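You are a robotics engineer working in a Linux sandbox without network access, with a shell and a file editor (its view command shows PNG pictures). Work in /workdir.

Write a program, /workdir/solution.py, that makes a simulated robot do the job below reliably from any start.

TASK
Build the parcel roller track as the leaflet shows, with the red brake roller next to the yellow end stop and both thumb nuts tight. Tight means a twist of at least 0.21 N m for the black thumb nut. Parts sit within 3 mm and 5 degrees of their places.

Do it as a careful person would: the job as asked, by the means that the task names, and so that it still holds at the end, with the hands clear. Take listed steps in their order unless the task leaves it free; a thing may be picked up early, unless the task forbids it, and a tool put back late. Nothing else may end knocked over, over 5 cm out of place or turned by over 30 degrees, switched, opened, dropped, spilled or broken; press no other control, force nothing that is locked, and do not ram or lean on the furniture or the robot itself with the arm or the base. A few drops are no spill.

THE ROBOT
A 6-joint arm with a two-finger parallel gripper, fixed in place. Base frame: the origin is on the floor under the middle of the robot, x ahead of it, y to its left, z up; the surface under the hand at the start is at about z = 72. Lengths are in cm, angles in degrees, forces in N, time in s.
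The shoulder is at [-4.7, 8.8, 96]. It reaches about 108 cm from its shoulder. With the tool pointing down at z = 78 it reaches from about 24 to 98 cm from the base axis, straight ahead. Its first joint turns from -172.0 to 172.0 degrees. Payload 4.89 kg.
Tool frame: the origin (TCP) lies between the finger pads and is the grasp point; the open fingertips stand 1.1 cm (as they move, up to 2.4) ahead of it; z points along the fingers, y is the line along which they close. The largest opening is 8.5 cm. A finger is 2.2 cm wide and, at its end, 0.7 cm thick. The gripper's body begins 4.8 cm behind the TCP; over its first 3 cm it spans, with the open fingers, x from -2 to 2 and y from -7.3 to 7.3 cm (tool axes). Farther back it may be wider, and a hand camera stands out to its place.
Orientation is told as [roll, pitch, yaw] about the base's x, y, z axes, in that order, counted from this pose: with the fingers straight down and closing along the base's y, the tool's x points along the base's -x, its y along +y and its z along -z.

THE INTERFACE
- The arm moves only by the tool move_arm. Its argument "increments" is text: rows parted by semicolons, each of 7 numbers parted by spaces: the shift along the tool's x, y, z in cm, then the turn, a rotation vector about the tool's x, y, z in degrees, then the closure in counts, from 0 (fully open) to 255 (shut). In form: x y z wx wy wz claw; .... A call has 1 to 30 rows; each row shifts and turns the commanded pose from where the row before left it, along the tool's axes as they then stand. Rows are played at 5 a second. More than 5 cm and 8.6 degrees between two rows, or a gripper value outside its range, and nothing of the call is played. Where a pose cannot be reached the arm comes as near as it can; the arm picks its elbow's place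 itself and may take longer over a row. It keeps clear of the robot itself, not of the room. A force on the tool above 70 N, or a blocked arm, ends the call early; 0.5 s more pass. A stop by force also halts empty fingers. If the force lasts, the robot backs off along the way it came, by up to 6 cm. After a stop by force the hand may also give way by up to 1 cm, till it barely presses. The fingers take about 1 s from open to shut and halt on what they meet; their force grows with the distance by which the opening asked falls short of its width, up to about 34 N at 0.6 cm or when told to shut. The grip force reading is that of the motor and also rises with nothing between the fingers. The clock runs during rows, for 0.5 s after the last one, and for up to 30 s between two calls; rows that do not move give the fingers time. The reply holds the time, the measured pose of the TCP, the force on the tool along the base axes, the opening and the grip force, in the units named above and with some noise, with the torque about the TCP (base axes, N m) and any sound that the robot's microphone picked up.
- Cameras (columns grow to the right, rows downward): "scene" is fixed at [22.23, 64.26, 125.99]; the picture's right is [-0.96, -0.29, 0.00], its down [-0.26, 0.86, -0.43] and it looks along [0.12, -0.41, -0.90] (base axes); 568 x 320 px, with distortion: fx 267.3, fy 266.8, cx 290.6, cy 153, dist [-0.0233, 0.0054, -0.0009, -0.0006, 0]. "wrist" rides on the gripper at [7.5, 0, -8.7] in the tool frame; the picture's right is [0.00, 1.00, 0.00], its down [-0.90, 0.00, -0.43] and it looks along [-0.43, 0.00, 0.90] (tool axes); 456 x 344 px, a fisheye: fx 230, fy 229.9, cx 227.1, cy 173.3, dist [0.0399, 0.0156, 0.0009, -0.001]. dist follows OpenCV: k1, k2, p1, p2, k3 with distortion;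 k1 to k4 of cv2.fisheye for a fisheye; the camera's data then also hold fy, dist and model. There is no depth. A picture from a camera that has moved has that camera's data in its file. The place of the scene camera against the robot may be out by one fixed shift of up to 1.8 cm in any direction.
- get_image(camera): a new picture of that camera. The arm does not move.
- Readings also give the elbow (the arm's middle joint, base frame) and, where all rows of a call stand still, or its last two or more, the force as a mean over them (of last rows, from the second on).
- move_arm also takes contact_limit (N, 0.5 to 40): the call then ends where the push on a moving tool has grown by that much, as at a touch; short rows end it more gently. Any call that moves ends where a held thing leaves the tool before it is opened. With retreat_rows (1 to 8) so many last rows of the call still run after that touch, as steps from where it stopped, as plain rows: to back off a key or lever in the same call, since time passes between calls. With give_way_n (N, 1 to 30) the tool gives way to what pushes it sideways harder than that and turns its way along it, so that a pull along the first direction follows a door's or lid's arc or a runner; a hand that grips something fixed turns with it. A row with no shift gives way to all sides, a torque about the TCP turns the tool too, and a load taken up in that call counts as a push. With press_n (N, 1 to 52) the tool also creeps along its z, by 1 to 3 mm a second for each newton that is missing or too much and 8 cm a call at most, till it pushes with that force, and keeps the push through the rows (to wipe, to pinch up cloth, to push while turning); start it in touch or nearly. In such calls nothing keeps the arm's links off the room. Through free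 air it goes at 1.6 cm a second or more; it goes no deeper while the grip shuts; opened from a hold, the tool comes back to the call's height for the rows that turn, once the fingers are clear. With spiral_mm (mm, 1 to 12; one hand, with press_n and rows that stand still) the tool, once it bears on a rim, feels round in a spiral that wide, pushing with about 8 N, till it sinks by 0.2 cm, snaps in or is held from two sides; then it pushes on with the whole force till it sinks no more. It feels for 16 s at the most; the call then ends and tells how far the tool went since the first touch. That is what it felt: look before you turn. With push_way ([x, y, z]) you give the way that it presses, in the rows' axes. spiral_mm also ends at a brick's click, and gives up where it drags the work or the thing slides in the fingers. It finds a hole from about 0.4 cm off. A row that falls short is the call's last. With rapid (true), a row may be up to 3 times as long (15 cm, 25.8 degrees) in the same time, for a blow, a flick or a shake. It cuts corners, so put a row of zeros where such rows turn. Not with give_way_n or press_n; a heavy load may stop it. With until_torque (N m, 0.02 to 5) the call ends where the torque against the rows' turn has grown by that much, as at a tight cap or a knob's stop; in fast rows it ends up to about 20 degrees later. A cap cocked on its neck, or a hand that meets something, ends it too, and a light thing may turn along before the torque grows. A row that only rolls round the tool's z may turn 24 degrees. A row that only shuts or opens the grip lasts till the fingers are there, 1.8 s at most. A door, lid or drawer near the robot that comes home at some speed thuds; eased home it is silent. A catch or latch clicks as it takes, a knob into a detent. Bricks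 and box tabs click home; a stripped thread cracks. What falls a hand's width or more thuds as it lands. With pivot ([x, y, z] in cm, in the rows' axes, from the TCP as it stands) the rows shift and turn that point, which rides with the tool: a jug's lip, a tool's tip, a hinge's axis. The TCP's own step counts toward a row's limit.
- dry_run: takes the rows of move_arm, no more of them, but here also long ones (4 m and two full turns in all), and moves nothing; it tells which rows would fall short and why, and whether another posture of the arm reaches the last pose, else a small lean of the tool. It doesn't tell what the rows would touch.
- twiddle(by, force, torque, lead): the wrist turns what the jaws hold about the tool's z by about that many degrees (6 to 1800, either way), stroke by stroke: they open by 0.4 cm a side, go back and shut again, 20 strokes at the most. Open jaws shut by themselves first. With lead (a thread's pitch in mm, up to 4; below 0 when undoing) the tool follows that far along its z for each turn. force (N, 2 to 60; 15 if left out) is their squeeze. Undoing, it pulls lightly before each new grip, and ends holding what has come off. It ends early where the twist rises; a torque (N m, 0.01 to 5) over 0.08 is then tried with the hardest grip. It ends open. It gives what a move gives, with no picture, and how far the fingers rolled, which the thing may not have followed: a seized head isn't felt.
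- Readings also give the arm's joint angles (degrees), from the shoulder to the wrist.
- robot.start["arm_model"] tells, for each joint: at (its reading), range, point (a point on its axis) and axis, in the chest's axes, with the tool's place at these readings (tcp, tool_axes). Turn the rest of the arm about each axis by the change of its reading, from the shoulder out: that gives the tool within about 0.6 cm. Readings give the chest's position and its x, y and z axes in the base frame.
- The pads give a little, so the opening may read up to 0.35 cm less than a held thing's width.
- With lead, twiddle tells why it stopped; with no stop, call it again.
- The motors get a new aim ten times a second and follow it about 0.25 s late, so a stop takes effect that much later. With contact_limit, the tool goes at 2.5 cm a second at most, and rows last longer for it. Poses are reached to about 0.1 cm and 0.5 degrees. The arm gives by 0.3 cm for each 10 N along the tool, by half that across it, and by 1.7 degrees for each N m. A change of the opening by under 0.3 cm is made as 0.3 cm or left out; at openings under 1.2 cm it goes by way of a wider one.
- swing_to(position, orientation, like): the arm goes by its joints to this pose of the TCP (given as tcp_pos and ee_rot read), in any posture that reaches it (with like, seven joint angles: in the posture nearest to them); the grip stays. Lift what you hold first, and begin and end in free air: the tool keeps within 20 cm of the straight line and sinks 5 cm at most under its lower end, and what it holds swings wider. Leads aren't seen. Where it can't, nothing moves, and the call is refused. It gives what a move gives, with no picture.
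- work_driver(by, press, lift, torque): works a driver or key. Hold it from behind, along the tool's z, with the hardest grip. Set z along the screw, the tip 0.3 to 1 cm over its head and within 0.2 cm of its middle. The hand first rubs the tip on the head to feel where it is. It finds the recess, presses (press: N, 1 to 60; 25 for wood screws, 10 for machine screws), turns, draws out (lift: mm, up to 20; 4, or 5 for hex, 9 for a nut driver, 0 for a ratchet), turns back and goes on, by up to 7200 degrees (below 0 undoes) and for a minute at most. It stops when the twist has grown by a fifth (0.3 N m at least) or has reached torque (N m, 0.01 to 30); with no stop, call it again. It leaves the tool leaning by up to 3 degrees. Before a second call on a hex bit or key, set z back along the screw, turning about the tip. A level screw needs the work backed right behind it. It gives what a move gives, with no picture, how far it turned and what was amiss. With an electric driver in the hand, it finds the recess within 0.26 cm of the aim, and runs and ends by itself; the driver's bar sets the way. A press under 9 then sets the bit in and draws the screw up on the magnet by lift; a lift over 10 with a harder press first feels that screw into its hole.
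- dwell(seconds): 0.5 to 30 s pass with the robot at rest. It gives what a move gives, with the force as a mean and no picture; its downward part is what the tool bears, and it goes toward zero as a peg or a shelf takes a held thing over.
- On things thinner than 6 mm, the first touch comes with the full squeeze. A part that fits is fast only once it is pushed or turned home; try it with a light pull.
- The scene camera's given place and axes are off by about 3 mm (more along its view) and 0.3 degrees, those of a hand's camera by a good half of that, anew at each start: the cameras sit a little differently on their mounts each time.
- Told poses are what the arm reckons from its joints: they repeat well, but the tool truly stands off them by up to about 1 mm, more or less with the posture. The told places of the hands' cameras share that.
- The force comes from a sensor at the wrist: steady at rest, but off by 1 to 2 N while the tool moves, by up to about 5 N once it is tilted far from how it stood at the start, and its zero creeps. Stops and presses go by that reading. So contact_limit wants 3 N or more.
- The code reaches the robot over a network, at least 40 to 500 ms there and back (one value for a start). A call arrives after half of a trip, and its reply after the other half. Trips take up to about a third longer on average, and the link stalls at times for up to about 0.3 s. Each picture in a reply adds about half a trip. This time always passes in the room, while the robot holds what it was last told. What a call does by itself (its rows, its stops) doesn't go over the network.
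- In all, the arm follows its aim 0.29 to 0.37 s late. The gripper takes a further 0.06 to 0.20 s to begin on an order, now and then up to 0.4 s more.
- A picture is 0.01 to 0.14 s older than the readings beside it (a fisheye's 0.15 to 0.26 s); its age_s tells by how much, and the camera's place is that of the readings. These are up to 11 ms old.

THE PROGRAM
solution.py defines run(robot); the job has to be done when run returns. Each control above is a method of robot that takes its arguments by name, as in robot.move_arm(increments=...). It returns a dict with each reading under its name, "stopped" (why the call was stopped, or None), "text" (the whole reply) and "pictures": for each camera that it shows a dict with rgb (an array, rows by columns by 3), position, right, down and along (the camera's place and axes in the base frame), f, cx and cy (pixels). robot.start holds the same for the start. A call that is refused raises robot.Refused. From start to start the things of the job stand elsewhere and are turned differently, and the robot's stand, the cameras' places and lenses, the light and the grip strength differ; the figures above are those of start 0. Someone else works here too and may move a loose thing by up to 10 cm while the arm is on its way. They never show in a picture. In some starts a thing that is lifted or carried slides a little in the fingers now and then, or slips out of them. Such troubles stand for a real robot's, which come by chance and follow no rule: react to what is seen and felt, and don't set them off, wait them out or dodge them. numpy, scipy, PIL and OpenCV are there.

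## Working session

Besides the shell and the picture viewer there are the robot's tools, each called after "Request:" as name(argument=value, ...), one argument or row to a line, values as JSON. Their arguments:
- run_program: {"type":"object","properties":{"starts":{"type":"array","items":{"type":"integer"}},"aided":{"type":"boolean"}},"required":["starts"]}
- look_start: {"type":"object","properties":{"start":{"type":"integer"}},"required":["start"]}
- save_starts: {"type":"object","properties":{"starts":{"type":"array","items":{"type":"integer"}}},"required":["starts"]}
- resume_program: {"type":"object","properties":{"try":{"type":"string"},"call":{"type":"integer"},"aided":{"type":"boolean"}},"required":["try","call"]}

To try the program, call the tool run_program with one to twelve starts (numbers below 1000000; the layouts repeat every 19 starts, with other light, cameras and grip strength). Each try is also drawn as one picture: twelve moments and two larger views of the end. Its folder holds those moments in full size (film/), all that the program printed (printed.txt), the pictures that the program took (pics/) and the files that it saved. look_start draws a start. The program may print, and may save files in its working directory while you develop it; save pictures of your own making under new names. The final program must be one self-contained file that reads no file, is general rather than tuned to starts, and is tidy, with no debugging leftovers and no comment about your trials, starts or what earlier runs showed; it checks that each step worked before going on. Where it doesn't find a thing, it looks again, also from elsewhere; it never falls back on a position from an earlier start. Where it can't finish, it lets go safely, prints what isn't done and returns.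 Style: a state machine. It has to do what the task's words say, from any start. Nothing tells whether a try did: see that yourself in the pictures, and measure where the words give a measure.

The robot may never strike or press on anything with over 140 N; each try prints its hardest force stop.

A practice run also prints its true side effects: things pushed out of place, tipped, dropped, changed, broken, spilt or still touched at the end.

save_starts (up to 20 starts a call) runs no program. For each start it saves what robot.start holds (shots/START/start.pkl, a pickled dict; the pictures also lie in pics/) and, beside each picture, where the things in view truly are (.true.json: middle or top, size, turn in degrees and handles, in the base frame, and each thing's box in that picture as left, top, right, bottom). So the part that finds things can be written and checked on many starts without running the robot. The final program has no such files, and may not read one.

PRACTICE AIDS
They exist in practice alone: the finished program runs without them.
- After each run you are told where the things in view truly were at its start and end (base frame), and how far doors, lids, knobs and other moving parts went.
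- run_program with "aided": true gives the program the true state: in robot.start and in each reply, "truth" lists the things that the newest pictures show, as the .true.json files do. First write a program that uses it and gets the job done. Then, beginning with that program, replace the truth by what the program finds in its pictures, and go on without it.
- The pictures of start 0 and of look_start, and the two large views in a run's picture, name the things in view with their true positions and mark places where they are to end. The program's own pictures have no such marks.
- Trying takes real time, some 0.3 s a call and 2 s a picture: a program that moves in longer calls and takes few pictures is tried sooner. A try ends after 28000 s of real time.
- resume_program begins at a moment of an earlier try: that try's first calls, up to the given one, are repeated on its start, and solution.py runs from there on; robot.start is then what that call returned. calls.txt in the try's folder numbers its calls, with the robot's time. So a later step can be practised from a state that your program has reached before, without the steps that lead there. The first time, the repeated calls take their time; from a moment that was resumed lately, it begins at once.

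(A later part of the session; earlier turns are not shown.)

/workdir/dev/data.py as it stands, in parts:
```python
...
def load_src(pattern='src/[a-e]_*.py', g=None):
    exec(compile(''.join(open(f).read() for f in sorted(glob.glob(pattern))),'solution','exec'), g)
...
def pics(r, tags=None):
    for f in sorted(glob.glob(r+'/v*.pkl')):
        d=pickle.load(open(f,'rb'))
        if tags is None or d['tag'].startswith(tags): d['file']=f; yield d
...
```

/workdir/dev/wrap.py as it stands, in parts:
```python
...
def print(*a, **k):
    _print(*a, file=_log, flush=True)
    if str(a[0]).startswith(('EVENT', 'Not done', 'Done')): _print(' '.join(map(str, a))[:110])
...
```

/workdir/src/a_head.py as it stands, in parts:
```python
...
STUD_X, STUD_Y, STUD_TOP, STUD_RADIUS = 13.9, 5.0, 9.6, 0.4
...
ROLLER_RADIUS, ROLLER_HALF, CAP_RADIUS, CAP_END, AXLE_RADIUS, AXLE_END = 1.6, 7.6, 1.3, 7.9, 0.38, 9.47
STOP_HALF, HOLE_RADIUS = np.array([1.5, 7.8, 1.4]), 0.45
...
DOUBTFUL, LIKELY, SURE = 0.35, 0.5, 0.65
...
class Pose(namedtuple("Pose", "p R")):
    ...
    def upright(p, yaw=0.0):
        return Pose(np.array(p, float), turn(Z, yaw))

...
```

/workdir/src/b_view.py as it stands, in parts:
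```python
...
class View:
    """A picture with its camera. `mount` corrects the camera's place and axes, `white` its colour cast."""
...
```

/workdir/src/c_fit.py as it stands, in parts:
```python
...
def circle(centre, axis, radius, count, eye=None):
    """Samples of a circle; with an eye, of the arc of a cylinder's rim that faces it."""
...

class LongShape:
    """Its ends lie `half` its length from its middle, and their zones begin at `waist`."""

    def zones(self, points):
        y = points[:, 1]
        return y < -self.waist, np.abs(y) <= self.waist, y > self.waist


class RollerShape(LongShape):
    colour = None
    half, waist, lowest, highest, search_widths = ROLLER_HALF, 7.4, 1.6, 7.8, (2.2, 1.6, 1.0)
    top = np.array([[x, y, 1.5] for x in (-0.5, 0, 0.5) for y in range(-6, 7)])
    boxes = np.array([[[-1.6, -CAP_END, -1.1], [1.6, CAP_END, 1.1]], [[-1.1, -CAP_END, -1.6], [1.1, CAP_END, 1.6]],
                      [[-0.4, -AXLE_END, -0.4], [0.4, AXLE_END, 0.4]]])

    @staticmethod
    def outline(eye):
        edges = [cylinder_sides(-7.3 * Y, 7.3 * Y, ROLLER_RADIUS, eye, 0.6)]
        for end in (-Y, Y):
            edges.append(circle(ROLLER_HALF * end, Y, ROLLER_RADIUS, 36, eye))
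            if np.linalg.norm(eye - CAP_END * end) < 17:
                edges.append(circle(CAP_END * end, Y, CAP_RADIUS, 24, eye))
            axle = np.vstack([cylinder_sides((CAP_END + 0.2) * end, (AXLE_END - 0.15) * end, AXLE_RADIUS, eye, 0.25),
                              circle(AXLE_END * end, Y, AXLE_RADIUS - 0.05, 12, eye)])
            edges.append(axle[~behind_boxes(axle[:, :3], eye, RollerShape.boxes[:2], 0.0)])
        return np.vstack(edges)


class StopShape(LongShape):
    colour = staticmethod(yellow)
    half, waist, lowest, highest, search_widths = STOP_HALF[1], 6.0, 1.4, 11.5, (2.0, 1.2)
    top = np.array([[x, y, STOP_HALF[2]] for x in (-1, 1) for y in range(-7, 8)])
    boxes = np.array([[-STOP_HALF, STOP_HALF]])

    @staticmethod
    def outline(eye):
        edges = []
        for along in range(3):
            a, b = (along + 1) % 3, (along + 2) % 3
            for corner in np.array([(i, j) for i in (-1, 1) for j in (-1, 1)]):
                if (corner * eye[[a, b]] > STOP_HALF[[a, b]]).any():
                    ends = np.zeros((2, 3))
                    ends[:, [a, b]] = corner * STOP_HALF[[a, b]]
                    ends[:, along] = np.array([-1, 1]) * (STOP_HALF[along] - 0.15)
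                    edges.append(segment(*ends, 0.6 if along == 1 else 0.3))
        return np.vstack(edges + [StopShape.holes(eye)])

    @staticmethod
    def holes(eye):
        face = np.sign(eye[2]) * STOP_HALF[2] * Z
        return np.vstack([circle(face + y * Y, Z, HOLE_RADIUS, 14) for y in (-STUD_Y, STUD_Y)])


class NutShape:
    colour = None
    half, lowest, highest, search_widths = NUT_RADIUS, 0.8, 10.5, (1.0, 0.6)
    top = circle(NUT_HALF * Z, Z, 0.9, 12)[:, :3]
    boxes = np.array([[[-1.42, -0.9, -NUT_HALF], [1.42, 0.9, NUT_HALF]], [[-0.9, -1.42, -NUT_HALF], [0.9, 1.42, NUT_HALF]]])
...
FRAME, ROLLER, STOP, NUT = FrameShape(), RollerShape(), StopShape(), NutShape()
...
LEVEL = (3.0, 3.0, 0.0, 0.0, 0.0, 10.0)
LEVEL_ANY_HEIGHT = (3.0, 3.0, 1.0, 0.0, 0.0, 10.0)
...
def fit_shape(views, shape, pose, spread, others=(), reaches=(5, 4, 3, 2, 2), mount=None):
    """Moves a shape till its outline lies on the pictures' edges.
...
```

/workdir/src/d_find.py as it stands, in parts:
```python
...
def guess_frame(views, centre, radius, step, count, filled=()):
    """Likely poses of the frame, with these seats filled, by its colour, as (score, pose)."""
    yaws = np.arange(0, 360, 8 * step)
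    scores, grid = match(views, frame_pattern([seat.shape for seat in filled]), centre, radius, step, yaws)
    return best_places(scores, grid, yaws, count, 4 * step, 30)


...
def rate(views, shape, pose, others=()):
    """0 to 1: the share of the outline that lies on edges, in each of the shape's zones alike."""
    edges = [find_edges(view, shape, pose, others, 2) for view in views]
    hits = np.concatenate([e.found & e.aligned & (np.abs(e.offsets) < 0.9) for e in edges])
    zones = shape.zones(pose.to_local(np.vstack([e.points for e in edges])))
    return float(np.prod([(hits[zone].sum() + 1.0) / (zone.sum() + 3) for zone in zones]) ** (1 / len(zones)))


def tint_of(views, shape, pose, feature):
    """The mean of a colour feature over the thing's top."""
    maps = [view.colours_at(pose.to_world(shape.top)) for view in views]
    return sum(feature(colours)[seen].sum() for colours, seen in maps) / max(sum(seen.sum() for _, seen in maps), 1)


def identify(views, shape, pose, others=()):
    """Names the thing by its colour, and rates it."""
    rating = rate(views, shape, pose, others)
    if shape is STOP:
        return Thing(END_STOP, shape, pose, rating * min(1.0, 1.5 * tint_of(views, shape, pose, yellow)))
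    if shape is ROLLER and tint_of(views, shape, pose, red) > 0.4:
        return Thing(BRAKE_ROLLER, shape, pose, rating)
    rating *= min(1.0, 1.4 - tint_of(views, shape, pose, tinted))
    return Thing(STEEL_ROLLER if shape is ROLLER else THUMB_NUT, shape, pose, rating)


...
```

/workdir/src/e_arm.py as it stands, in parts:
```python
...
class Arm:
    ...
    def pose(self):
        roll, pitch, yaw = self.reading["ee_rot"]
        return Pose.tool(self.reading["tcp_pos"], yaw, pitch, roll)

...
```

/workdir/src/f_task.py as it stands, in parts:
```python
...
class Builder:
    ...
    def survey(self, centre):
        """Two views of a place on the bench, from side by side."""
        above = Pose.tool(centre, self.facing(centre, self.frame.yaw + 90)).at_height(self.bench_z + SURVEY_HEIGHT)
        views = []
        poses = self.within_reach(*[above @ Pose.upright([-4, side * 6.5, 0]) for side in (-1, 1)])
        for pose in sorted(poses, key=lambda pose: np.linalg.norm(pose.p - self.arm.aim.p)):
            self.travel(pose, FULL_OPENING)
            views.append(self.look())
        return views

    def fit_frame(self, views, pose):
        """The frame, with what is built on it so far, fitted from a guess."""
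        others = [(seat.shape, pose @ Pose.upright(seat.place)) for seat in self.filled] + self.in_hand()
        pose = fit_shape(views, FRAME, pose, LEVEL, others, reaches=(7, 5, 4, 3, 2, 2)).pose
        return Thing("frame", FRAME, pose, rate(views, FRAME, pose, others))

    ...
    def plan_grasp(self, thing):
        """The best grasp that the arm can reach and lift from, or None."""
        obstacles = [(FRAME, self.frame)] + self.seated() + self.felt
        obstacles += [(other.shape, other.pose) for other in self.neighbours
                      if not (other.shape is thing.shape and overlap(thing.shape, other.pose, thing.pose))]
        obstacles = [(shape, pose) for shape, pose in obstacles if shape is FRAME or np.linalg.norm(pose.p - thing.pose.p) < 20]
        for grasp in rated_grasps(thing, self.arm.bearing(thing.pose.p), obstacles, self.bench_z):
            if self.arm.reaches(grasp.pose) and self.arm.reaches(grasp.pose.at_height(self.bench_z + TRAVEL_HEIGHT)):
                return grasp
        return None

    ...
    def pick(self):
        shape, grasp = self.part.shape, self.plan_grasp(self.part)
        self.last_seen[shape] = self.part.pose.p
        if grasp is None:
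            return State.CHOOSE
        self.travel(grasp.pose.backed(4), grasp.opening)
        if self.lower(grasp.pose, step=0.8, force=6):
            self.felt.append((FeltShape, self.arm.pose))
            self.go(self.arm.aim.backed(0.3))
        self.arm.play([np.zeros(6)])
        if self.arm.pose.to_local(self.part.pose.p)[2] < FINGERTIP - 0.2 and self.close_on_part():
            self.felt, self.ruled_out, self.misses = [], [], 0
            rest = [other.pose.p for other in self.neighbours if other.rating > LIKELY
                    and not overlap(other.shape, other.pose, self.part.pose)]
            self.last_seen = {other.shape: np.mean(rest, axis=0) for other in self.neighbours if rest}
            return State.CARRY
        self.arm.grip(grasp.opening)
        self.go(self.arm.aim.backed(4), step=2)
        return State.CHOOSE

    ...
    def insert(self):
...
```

```bash
cd /workdir && export OMP_NUM_THREADS=1 && python3 - <<'E'
p='src/c_fit.py'; s=open(p).read()
a=s.index("class LongShape:"); b=s.index("class RollerShape")
s=s[:a]+s[b:]
s=s.replace("class RollerShape(LongShape):","class RollerShape:").replace("class StopShape(LongShape):","class StopShape:")
s=s.replace('''        return np.vstack(edges)


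class StopShape''','''        return np.vstack(edges)

    @staticmethod
    def zones(points):
        x, y = points[:, 0], np.abs(points[:, 1])
        body, axles = y < RollerShape.waist, y > CAP_END + 0.1
        return body & (x < 0), body & (x >= 0), ~body & ~axles, axles


class StopShape''')
s=s.replace('''        return np.vstack(edges + [StopShape.holes(eye)])

    @staticmethod
    def holes(eye):
        face = np.sign(eye[2]) * STOP_HALF[2] * Z
        return np.vstack([circle(face + y * Y, Z, HOLE_RADIUS, 14) for y in (-STUD_Y, STUD_Y)])
''','''        face = np.sign(eye[2]) * STOP_HALF[2] * Z
        return np.vstack(edges + [circle(face + y * Y, Z, HOLE_RADIUS, 14) for y in (-STUD_Y, STUD_Y)])

    @staticmethod
    def zones(points):
        x, ends = points[:, 0], np.abs(points[:, 1]) > StopShape.waist
        return ~ends & (x < 0), ~ends & (x >= 0), ends
''')
open(p,'w').write(s)
p='src/d_find.py'; s=open(p).read()
s=s.replace("rating *= min(1.0, 1.4 - tint_of(views, shape, pose, tinted))","rating *= min(1.0, 1.05 - tint_of(views, shape, pose, tinted))")
open(p,'w').write(s)
p='src/f_task.py'; s=open(p).read()
s=s.replace("Pose.upright([-4, side * 6.5, 0])","Pose.upright([-1, side * 6.5, 0])")
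s=s.replace("pose = fit_shape(views, FRAME, pose, LEVEL, others, reaches=(7, 5, 4, 3, 2, 2)).pose","spread = LEVEL_ANY_HEIGHT if self.mount is None else LEVEL\n        pose = fit_shape(views, FRAME, pose, spread, others, reaches=(7, 5, 4, 3, 2, 2)).pose")
s=s.replace("""for other in self.neighbours
                      if not (other.shape is thing.shape and""","""for other in self.neighbours if other.rating > LIKELY
                      and not (other.shape is thing.shape and""")
open(p,'w').write(s)
E
cat > tmp/g5.py <<'E'
import sys; sys.path.insert(0,'dev'); from data import *
load_src(g=globals())
for r in sorted(glob.glob('runs/013*')):
    d=list(pics(r,('FIND_FRAME',)))[2]; v=View(d,d['reading']['width']); c=np.array(d['reading']['tcp_pos']); c[2]=72; out=[]
    for _,p in guess_frame([v],c,12,.5,4):
        f=fit_shape([v],FRAME,p,LEVEL_ANY_HEIGHT,reaches=(7,5,4,3,2,2)); out.append('%.2f(%.1f,%d)'%(rate([v],FRAME,f.pose),f.pose.p[2],f.pose.yaw))
    print(r[14:],*out)
E
(python3 tmp/g5.py; Q=1 python3 tmp/f2.py stop all; Q=1 python3 tmp/f2.py nut all) > tmp/o2.txt & python3 tmp/f2.py roller all > tmp/o1.txt; wait; cat tmp/o1.txt tmp/o2.txt
```

```text
38 0.42(1.1) MISS 0.73 0.66 0.67 |
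39 0.68 0.71 0.61 0.72 0.78 | 0.42[-32   2   5]
40 0.56 0.73 0.74 0.67 0.76 |
41 0.63 0.51(0.7) MISS 0.65 0.80 | 0.48[-25  -5   1] 0.44[-42  -4   5] 0.38[-30  -5   2]
42 0.67 0.69 0.71 0.74 0.74 | 0.49[-25   7   5] 0.39[-31   7   5] 0.39[-42   7   6]
43 0.58 0.66 0.40(1.6) 0.66 0.70 | 0.49[-28  -4   4]
44 0.56 0.73 0.65 0.68 0.71 | 0.41[-26  -2   5]
47 0.74 0.70 0.74 0.73 |
49 0.62 0.72 0.65 0.70 0.74 | 0.46[-31   5   4]
50 0.67 0.69 0.63 0.62 |
51 0.38(1.8) MISS MISS 0.63(0.3) 0.67(0.6) | 0.52[-30  -8   2] 0.48[-32  -8   6] 0.46[-43 -11   6]
55 0.66 0.63 0.63 0.65 |
19.0 0.68 0.68 |
19.2 0.61 0.70 0.68 0.66 |
20.0 0.66 | 0.40[-7  0  5] 0.39[-13  -6   4]
20.2 0.65 0.50(1.1) 0.63 |
21.0 0.69 0.70 0.72 0.64 |
21.2 0.62 MISS MISS 0.77 | 0.40[-4  0  6] 0.36[-11  -1   6]
22.0 0.70 0.79 | 0.36[-11   0   5]
22.2 0.61 0.71 0.68 0.70 0.73 | 0.38[ 6 -1  2]
23.0 0.68 0.73 0.66 0.73 0.74 | 0.37[ 6 -1  3]
24.0 0.58 0.64 0.67 | 0.37[0 0 5]
24.2 0.59 0.71 |
26.0 0.66 0.61 |
28.0 0.62 0.75 0.71 0.61 | 0.42[ 6 -1  2]
28.2 0.64 0.83 | 0.37[-11   2   5]
29.0 0.36(0.8) 0.73 | 0.40[-6  2  5] 0.35[-42   2   4]
29.2 0.66 0.69 0.68 |
31.0 0.61 | 0.45[-10  10   5]
31.2 0.76 0.74 |
true 108 missed 12 [0.56 0.61 0.68] false 26 [0.52 0.49 0.49 0.48 0.48 0.46] time 147
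38 0.76(71.7,-2) 0.40(71.7,177) 0.30(71.6,-2) 0.34(71.7,177)
39 0.82(72.0,-52) 0.44(72.0,127) 0.14(71.8,136) 0.30(71.7,-54)
40 0.76(72.1,0) 0.40(71.8,-179) 0.13(72.0,-171) 0.28(71.8,-2)
41 0.77(71.7,-3) 0.39(71.7,176) 0.35(71.7,-3) 0.38(71.7,176)
42 0.79(71.9,-47) 0.43(71.9,132) 0.30(71.0,-47) 0.78(71.9,-47)
43 0.41(70.9,-177) 0.77(71.4,2) 0.11(71.6,-167) 0.77(71.4,2)
44 0.78(71.4,0) 0.43(71.3,179) 0.34(71.4,-179) 0.78(71.4,0)
47 0.78(71.8,-6) 0.41(71.8,173) 0.14(71.5,-179) 0.17(71.6,-11)
49 0.45(71.2,-179) 0.78(71.6,0) 0.16(71.2,-172) 0.77(71.6,0)
50 0.37(71.4,-174) 0.75(72.0,5) 0.20(71.3,-171) 0.29(71.0,5)
51 0.35(71.4,127) 0.72(71.6,-52) 0.12(71.3,136) 0.19(71.3,-47)
55 0.39(71.0,-175) 0.77(71.4,4) 0.13(72.0,-168) 0.77(71.4,4)
true 19 missed 1 [0.42 0.53 0.89] false 0 [] time 26
true 53 missed 7 [0.56 0.72 0.81] false 11 [0.81 0.74 0.73 0.68 0.47 0.37] time 34
```

```bash
cd /workdir && export OMP_NUM_THREADS=1 && python3 tmp/f2.py nut all | tail -n +13
```

```text
19.0 0.73(0.4) 0.82 |
19.2 0.80 0.81 |
20.0 0.56(0.4) | 0.36[ 30 -13   2]
20.2 MISS 0.79 | 0.47[18 22  4]
21.0 0.82(0.5) 0.72 |
21.2 MISS 0.78 |
22.0 0.89(0.7) 0.80 | 0.36[29 -1  5]
22.2 0.88(0.9) 0.86 |
23.0 0.51(1.2) |
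23.2 0.36(1.6) 0.66(0.4) |
24.0 0.70 0.82 | 0.36[12 21  4]
26.0 0.86 0.84 |
26.2 0.90(0.7) 0.82 |
28.0  | 0.81[29 13  1] 0.73[34 -5  1]
29.0 0.80 |
29.2  | 0.74[16 -5  6] 0.68[24 15  1] 0.37[18 -4  9]
31.0 0.77 0.77 |
31.2 0.63 0.83 |
true 53 missed 7 [0.56 0.72 0.81] false 11 [0.81 0.74 0.73 0.68 0.47 0.37] time 36
```

```bash
cd /workdir && cat build.sh && wc -l src/*.py dev/wrap.py && cat src/a_head.py src/b_view.py
```

```text
#!/bin/sh
cd /workdir
if [ "$1" = final ]; then cat src/[a-f]_*.py > solution.py; else cat src/[a-f]_*.py dev/wrap.py $2 > solution.py; fi
python3 -m py_compile solution.py && wc -l solution.py
  100 src/a_head.py
  203 src/b_view.py
  236 src/c_fit.py
  161 src/d_find.py
  139 src/e_arm.py
   71 src/e_grasp.py
  454 src/f_task.py
   69 dev/wrap.py
 1433 total
"""Builds the parcel roller track: four steel rollers, the red brake roller, the end stop, two thumb nuts.

The parts are found by fitting their shapes to the edges in the wrist camera's pictures.
Lengths are in cm, angles in degrees, forces in N.
"""
from collections import Counter, namedtuple
from enum import Enum
from itertools import product

import cv2
import numpy as np
from scipy.spatial.transform import Rotation

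X, Y, Z = np.eye(3)
TOOL_DOWN = np.diag([-1.0, 1.0, -1.0])
BENCH_Z = 72.0

# The frame: origin on the bench under its middle, x towards the end stop.
RAIL_END, RAIL_IN, RAIL_OUT, RAIL_TOP = 16.0, 8.2, 8.7, 5.0
SLOTS = (-13.2, -8.0, -2.8, 2.4, 7.6)
SLOT_FLOOR, SLOT_HALF, SLOT_MOUTH = 3.4, 0.47, 0.74
SHELF_START, PLATE_TOP = 11.8, 1.0
STUD_X, STUD_Y, STUD_TOP, STUD_RADIUS = 13.9, 5.0, 9.6, 0.4

# The loose parts: origin in the middle, y along a roller or the stop, z along a hole.
ROLLER_RADIUS, ROLLER_HALF, CAP_RADIUS, CAP_END, AXLE_RADIUS, AXLE_END = 1.6, 7.6, 1.3, 7.9, 0.38, 9.47
STOP_HALF, HOLE_RADIUS = np.array([1.5, 7.8, 1.4]), 0.45
NUT_RADIUS, NUT_HALF, NUT_CHAMFER, BORE_RADIUS = 1.42, 0.8, 0.1, 0.39
STEEL_ROLLER, BRAKE_ROLLER, END_STOP, THUMB_NUT = "steel roller", "red brake roller", "end stop", "thumb nut"

# Ratings of how well a shape matches the pictures.
DOUBTFUL, LIKELY, SURE = 0.35, 0.5, 0.65


# ---------------------------------------------------------------- geometry

def unit(v):
    return v / (np.linalg.norm(v, axis=-1, keepdims=True) + 1e-12)


def wrap(angle, period=360.0):
    return (angle + period / 2) % period - period / 2


def turn(axis, degrees):
    return Rotation.from_rotvec(unit(np.asarray(axis, float)) * degrees, degrees=True).as_matrix()


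def heading(v):
    return float(np.degrees(np.arctan2(v[1], v[0])))


def angle_between(a, b):
    return float(np.degrees(np.arccos(np.clip(unit(a) @ unit(b), -1, 1))))


class Pose(namedtuple("Pose", "p R")):
    """A place and the axes (columns of R) of a thing."""

    @staticmethod
    def upright(p, yaw=0.0):
        return Pose(np.array(p, float), turn(Z, yaw))

    @staticmethod
    def tool(p, yaw, pitch=0.0, roll=0.0):
        R = Rotation.from_euler("xyz", [roll, pitch, yaw], degrees=True).as_matrix()
        return Pose(np.array(p, float), R @ TOOL_DOWN)

    @property
    def yaw(self):
        return heading(self.R[:, 0])

    def tool_angles(self):
        return Rotation.from_matrix(self.R @ TOOL_DOWN).as_euler("xyz", degrees=True)

    def to_world(self, points):
        return np.asarray(points, float) @ self.R.T + self.p

    def to_local(self, points):
        return (np.asarray(points, float) - self.p) @ self.R

    def __matmul__(self, other):
        return Pose(self.to_world(other.p), self.R @ other.R)

    def inverse(self):
        return Pose(-self.p @ self.R, self.R.T)

    def shifted(self, by):
        return Pose(self.p + by, self.R)

    def at_height(self, z):
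        return Pose(np.array([self.p[0], self.p[1], z]), self.R)

    def backed(self, by):
        return self.shifted(-by * self.R[:, 2])

    def angle_to(self, other):
        return float(np.degrees(Rotation.from_matrix(self.R.T @ other.R).magnitude()))


# ---------------------------------------------------------------- pictures

# Outline of one finger with its links in the wrist picture, at three openings:
# pixels to the side of and below the picture's centre, at a focal length of 230.
FINGER_OPENINGS = (0.0, 4.5, 8.5)
FINGER_OUTLINES = np.array([
    [(0, 19), (0, 50), (0, 95), (0, 180), (230, 180), (195, 145), (65, 67), (28, 60), (25, 30), (13, 19)],
    [(41, 21), (40, 52), (48, 95), (48, 180), (230, 180), (220, 160), (130, 66), (78, 62), (67, 32), (54, 21)],
    [(81, 29), (76, 57), (94, 109), (60, 180), (240, 180), (230, 150), (185, 79), (130, 76), (113, 42), (95, 29)],
], float)
PALM_ROW = 130


class View:
    """A picture with its camera. `mount` corrects the camera's place and axes, `white` its colour cast."""

    def __init__(self, picture, opening=None, mount=None, white=None):
        self.rgb = np.asarray(picture["rgb"], np.float32)
        self.focal = np.array([picture["f"], picture.get("fy", picture["f"])], float)
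        self.centre = np.array([picture["cx"], picture["cy"]], float)
        self.dist = np.array(list(picture.get("dist", [])) + [0.0] * 5, float)[:5]
        self.fisheye = picture.get("model") == "fisheye"
        axes = np.array([picture["right"], picture["down"], picture["along"]], float)
        self.told_axes = Rotation.from_matrix(axes).as_matrix()
        self.told_eye = np.array(picture["position"], float)
        self.remount(np.zeros(6) if mount is None else mount)
        self.clear = self._clear_pixels(opening)
        smooth = cv2.GaussianBlur(self.rgb, (0, 0), 0.8)
        self.white = grey_tint(smooth[self.clear > 0]) if white is None else white
        self.colour = smooth / self.white
        edges = edge_field(smooth, 1.5, 0.04, rivals=2.5) * self.clear
        self.edge_parts = np.dstack([edges.real, edges.imag])

    def remount(self, mount):
        self.eye = self.told_eye + mount[:3] @ self.told_axes
        self.axes = Rotation.from_rotvec(mount[3:]).as_matrix().T @ self.told_axes

    def _clear_pixels(self, opening):
        """1 where the room is seen, 0 on the gripper, the picture's border and the lens's dark corners."""
        rows, cols = self.rgb.shape[:2]
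        clear = np.zeros((rows, cols), np.uint8)
        clear[3:-3, 3:-3] = 1
        if opening is not None:
            scale = self.focal[0] / 230
            outline = np.apply_along_axis(lambda v: np.interp(opening, FINGER_OPENINGS, v), 0, FINGER_OUTLINES)
            hand = np.zeros_like(clear)
            for side in (-1, 1):
                cv2.fillPoly(hand, [np.round(self.centre + scale * outline * [side, 1]).astype(np.int32)], 1)
            hand[int(self.centre[1] + scale * PALM_ROW):] = 1
            v, u = np.mgrid[:rows, :cols]
            hand[np.hypot(u - self.centre[0], v - self.centre[1]) > scale * 262] = 1
            clear[cv2.dilate(hand, np.ones((11, 11), np.uint8)) > 0] = 0
        return clear.astype(np.float32)

    def project(self, points):
        q = (points - self.eye) @ self.axes.T
        k = self.dist
        if self.fisheye:
            r = np.hypot(q[..., 0], q[..., 1]) + 1e-9
            t = np.arctan2(r, q[..., 2])
            t2 = t * t
            plane = q[..., :2] * (t * (1 + t2 * (k[0] + t2 * (k[1] + t2 * (k[2] + t2 * k[3])))) / r)[..., None]
        else:
            x, y = np.moveaxis(np.clip(q[..., :2] / np.maximum(q[..., 2:], 1e-3), -2.2, 2.2), -1, 0)
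            r2 = x * x + y * y
            gain = 1 + r2 * (k[0] + r2 * (k[1] + r2 * k[4]))
            plane = np.stack([x * gain + 2 * k[2] * x * y + k[3] * (r2 + 2 * x * x),
                              y * gain + 2 * k[3] * x * y + k[2] * (r2 + 2 * y * y)], -1)
        return self.centre + self.focal * plane

    @staticmethod
    def sample(image, pixels, method=cv2.INTER_LINEAR):
        grid = np.asarray(pixels, np.float32)
        flat = grid.reshape(-1, grid.shape[-2] if grid.ndim > 2 else 1, 2)
        values = cv2.remap(image, flat[..., 0], flat[..., 1], method)
        return values.reshape(grid.shape[:-1] + image.shape[2:])

    def sees(self, points):
        return self.sample(self.clear, self.project(points)) > 0.99

    def colours_at(self, points):
        """The colours at points in the room, and whether those are in sight."""
        pixels = self.project(points)
        return self.sample(self.colour, pixels), self.sample(self.clear, pixels) > 0.99

    def edges_at(self, points, directions, shifts):
        """How well (-1 to 1) edge samples lie on the picture's edges after each of the shifts."""
        along = unit(self.project(points + 0.01 * directions) - self.project(points)) @ [1, 1j]
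        values = self.sample(self.edge_parts, self.project(points + shifts))
        return -(values[..., 0] * (along ** 2).real + values[..., 1] * (along ** 2).imag)


def edge_field(colour, floor=2.0, floor_share=0.05, rivals=0.0):
    """Edges as complex numbers: their strength (0 to 1) and twice the angle of their normal.

    With `rivals`, stronger edges within so many pixels weaken an edge.
    """
    slope = cv2.Sobel(colour, -1, 1, 0, scale=1 / 8) + 1j * cv2.Sobel(colour, -1, 0, 1, scale=1 / 8)
    energy = (np.abs(slope) ** 2).sum(-1)
    if rivals:
        energy = energy + cv2.GaussianBlur(energy, (0, 0), rivals)
    return ((slope ** 2).sum(-1) / (energy + 3 * (floor + floor_share * colour.mean(-1)) ** 2)).astype(np.complex64)


def grey_tint(pixels):
    """The colour cast of the grey things among these pixels, as gains with a mean of 1."""
    gains = pixels / (pixels.mean(1, keepdims=True) + 1e-3)
    grey = (np.ptp(gains, axis=1) < 0.4) & (pixels.mean(1) >= np.median(pixels.mean(1)))
    return np.median(gains[grey], axis=0).astype(np.float32) if grey.sum() > 50 else np.ones(3, np.float32)


def ramp(value, low, high):
    return np.clip((value - low) / (high - low), 0, 1).astype(np.float32)


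def shares(colour):
    return np.moveaxis(colour / (colour.sum(-1, keepdims=True) + 12), -1, 0)


def blue(colour):
    r, g, b = shares(colour)
    return ramp(b - r, 0.13, 0.22) * ramp(b - g, 0.07, 0.13)


def bluish(colour):
    r, g, b = shares(colour)
    return ramp(b - r, 0.08, 0.15) * ramp(b - g, 0.04, 0.09)


def yellow(colour):
    r, g, b = shares(colour)
    return ramp(g - b, 0.15, 0.22) * ramp(g / (r + 1e-3), 0.66, 0.74)


def red(colour):
    r, g, b = shares(colour)
    return ramp(r - g, 0.17, 0.27) * ramp(b / (g + 1e-3), 0.55, 0.75)


def tinted(colour):
    return ramp(np.ptp(shares(colour), axis=0), 0.12, 0.22)


def level_grid(centre, z, radius, step):
    """Points of a level square; the first index runs along y, the second along x."""
    ticks = np.arange(-round(radius / step), round(radius / step) + 1) * step
    x, y = np.meshgrid(centre[0] + ticks, centre[1] + ticks)
    return np.stack([x, y, np.full_like(x, z)], -1)


def patch(x_range, y_range, step=0.5):
    xs, ys = (np.linspace(a, b, int(round((b - a) / step)) + 1) for a, b in (x_range, y_range))
    return np.stack(np.meshgrid(xs, ys), -1).reshape(-1, 2)


def both_sides(points):
    return np.vstack([points, -points])


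def stencil(points, yaw, step):
    """A filter kernel that takes the mean over these level points, turned by yaw."""
    cells = np.round(points @ turn(Z, yaw)[:2, :2].T / step).astype(int)
    half = np.abs(cells).max()
    kernel = np.zeros((2 * half + 1, 2 * half + 1), np.float32)
    np.add.at(kernel, (cells[:, 1] + half, cells[:, 0] + half), 1.0 / len(points))
    return kernel


def best_places(scores, grid, yaws, count, apart, yaw_apart=360.0, period=360.0):
    """The highest peaks of scores[yaw, y, x], as (score, pose)."""
    scores, found = scores.copy(), []
    for _ in range(count):
        k, i, j = np.unravel_index(scores.argmax(), scores.shape)
        if not np.isfinite(scores[k, i, j]):
            break
        found.append((float(scores[k, i, j]), Pose.upright(grid[i, j], yaws[k])))
        near = np.linalg.norm(grid - grid[i, j], axis=-1) < apart
        alike = np.abs(wrap(np.asarray(yaws) - yaws[k], period)) < yaw_apart
        scores[alike[:, None, None] & near] = -np.inf
    return found


def match(views, pattern, centre, radius, step, yaws):
    """Scores a pattern at all places and yaws round a centre, on the views as if seen from straight above.

    Its rows are (feature, height, level points, weight); for edges the weight's phase is twice their normal's angle.
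    """
    extent = radius + max(np.linalg.norm(points, axis=1).max() for _, _, points, _ in pattern)
    layers, scores = {}, 0
    for feature, height, points, weight in pattern:
        if (feature, height) not in layers:
            maps = [view.colours_at(level_grid(centre, centre[2] + height, extent, step)) for view in views]
            layers[feature, height] = (sum(feature(colours) * seen for colours, seen in maps)
                                       / np.maximum(sum(seen for _, seen in maps), 1))
        layer = layers[feature, height] * np.conj(weight)
        phases = np.exp(-2j * np.radians(yaws) * np.iscomplexobj(layer))
        scores = scores + np.array([cv2.filter2D((layer * phase).real.astype(np.float32), -1, stencil(points, yaw, step),
                                                 borderType=cv2.BORDER_CONSTANT) for yaw, phase in zip(yaws, phases)])
    grid = level_grid(centre, centre[2], extent, step)
    scores[:, np.linalg.norm(grid[..., :2] - centre[:2], axis=-1) > radius] = -np.inf
    return scores, grid
```

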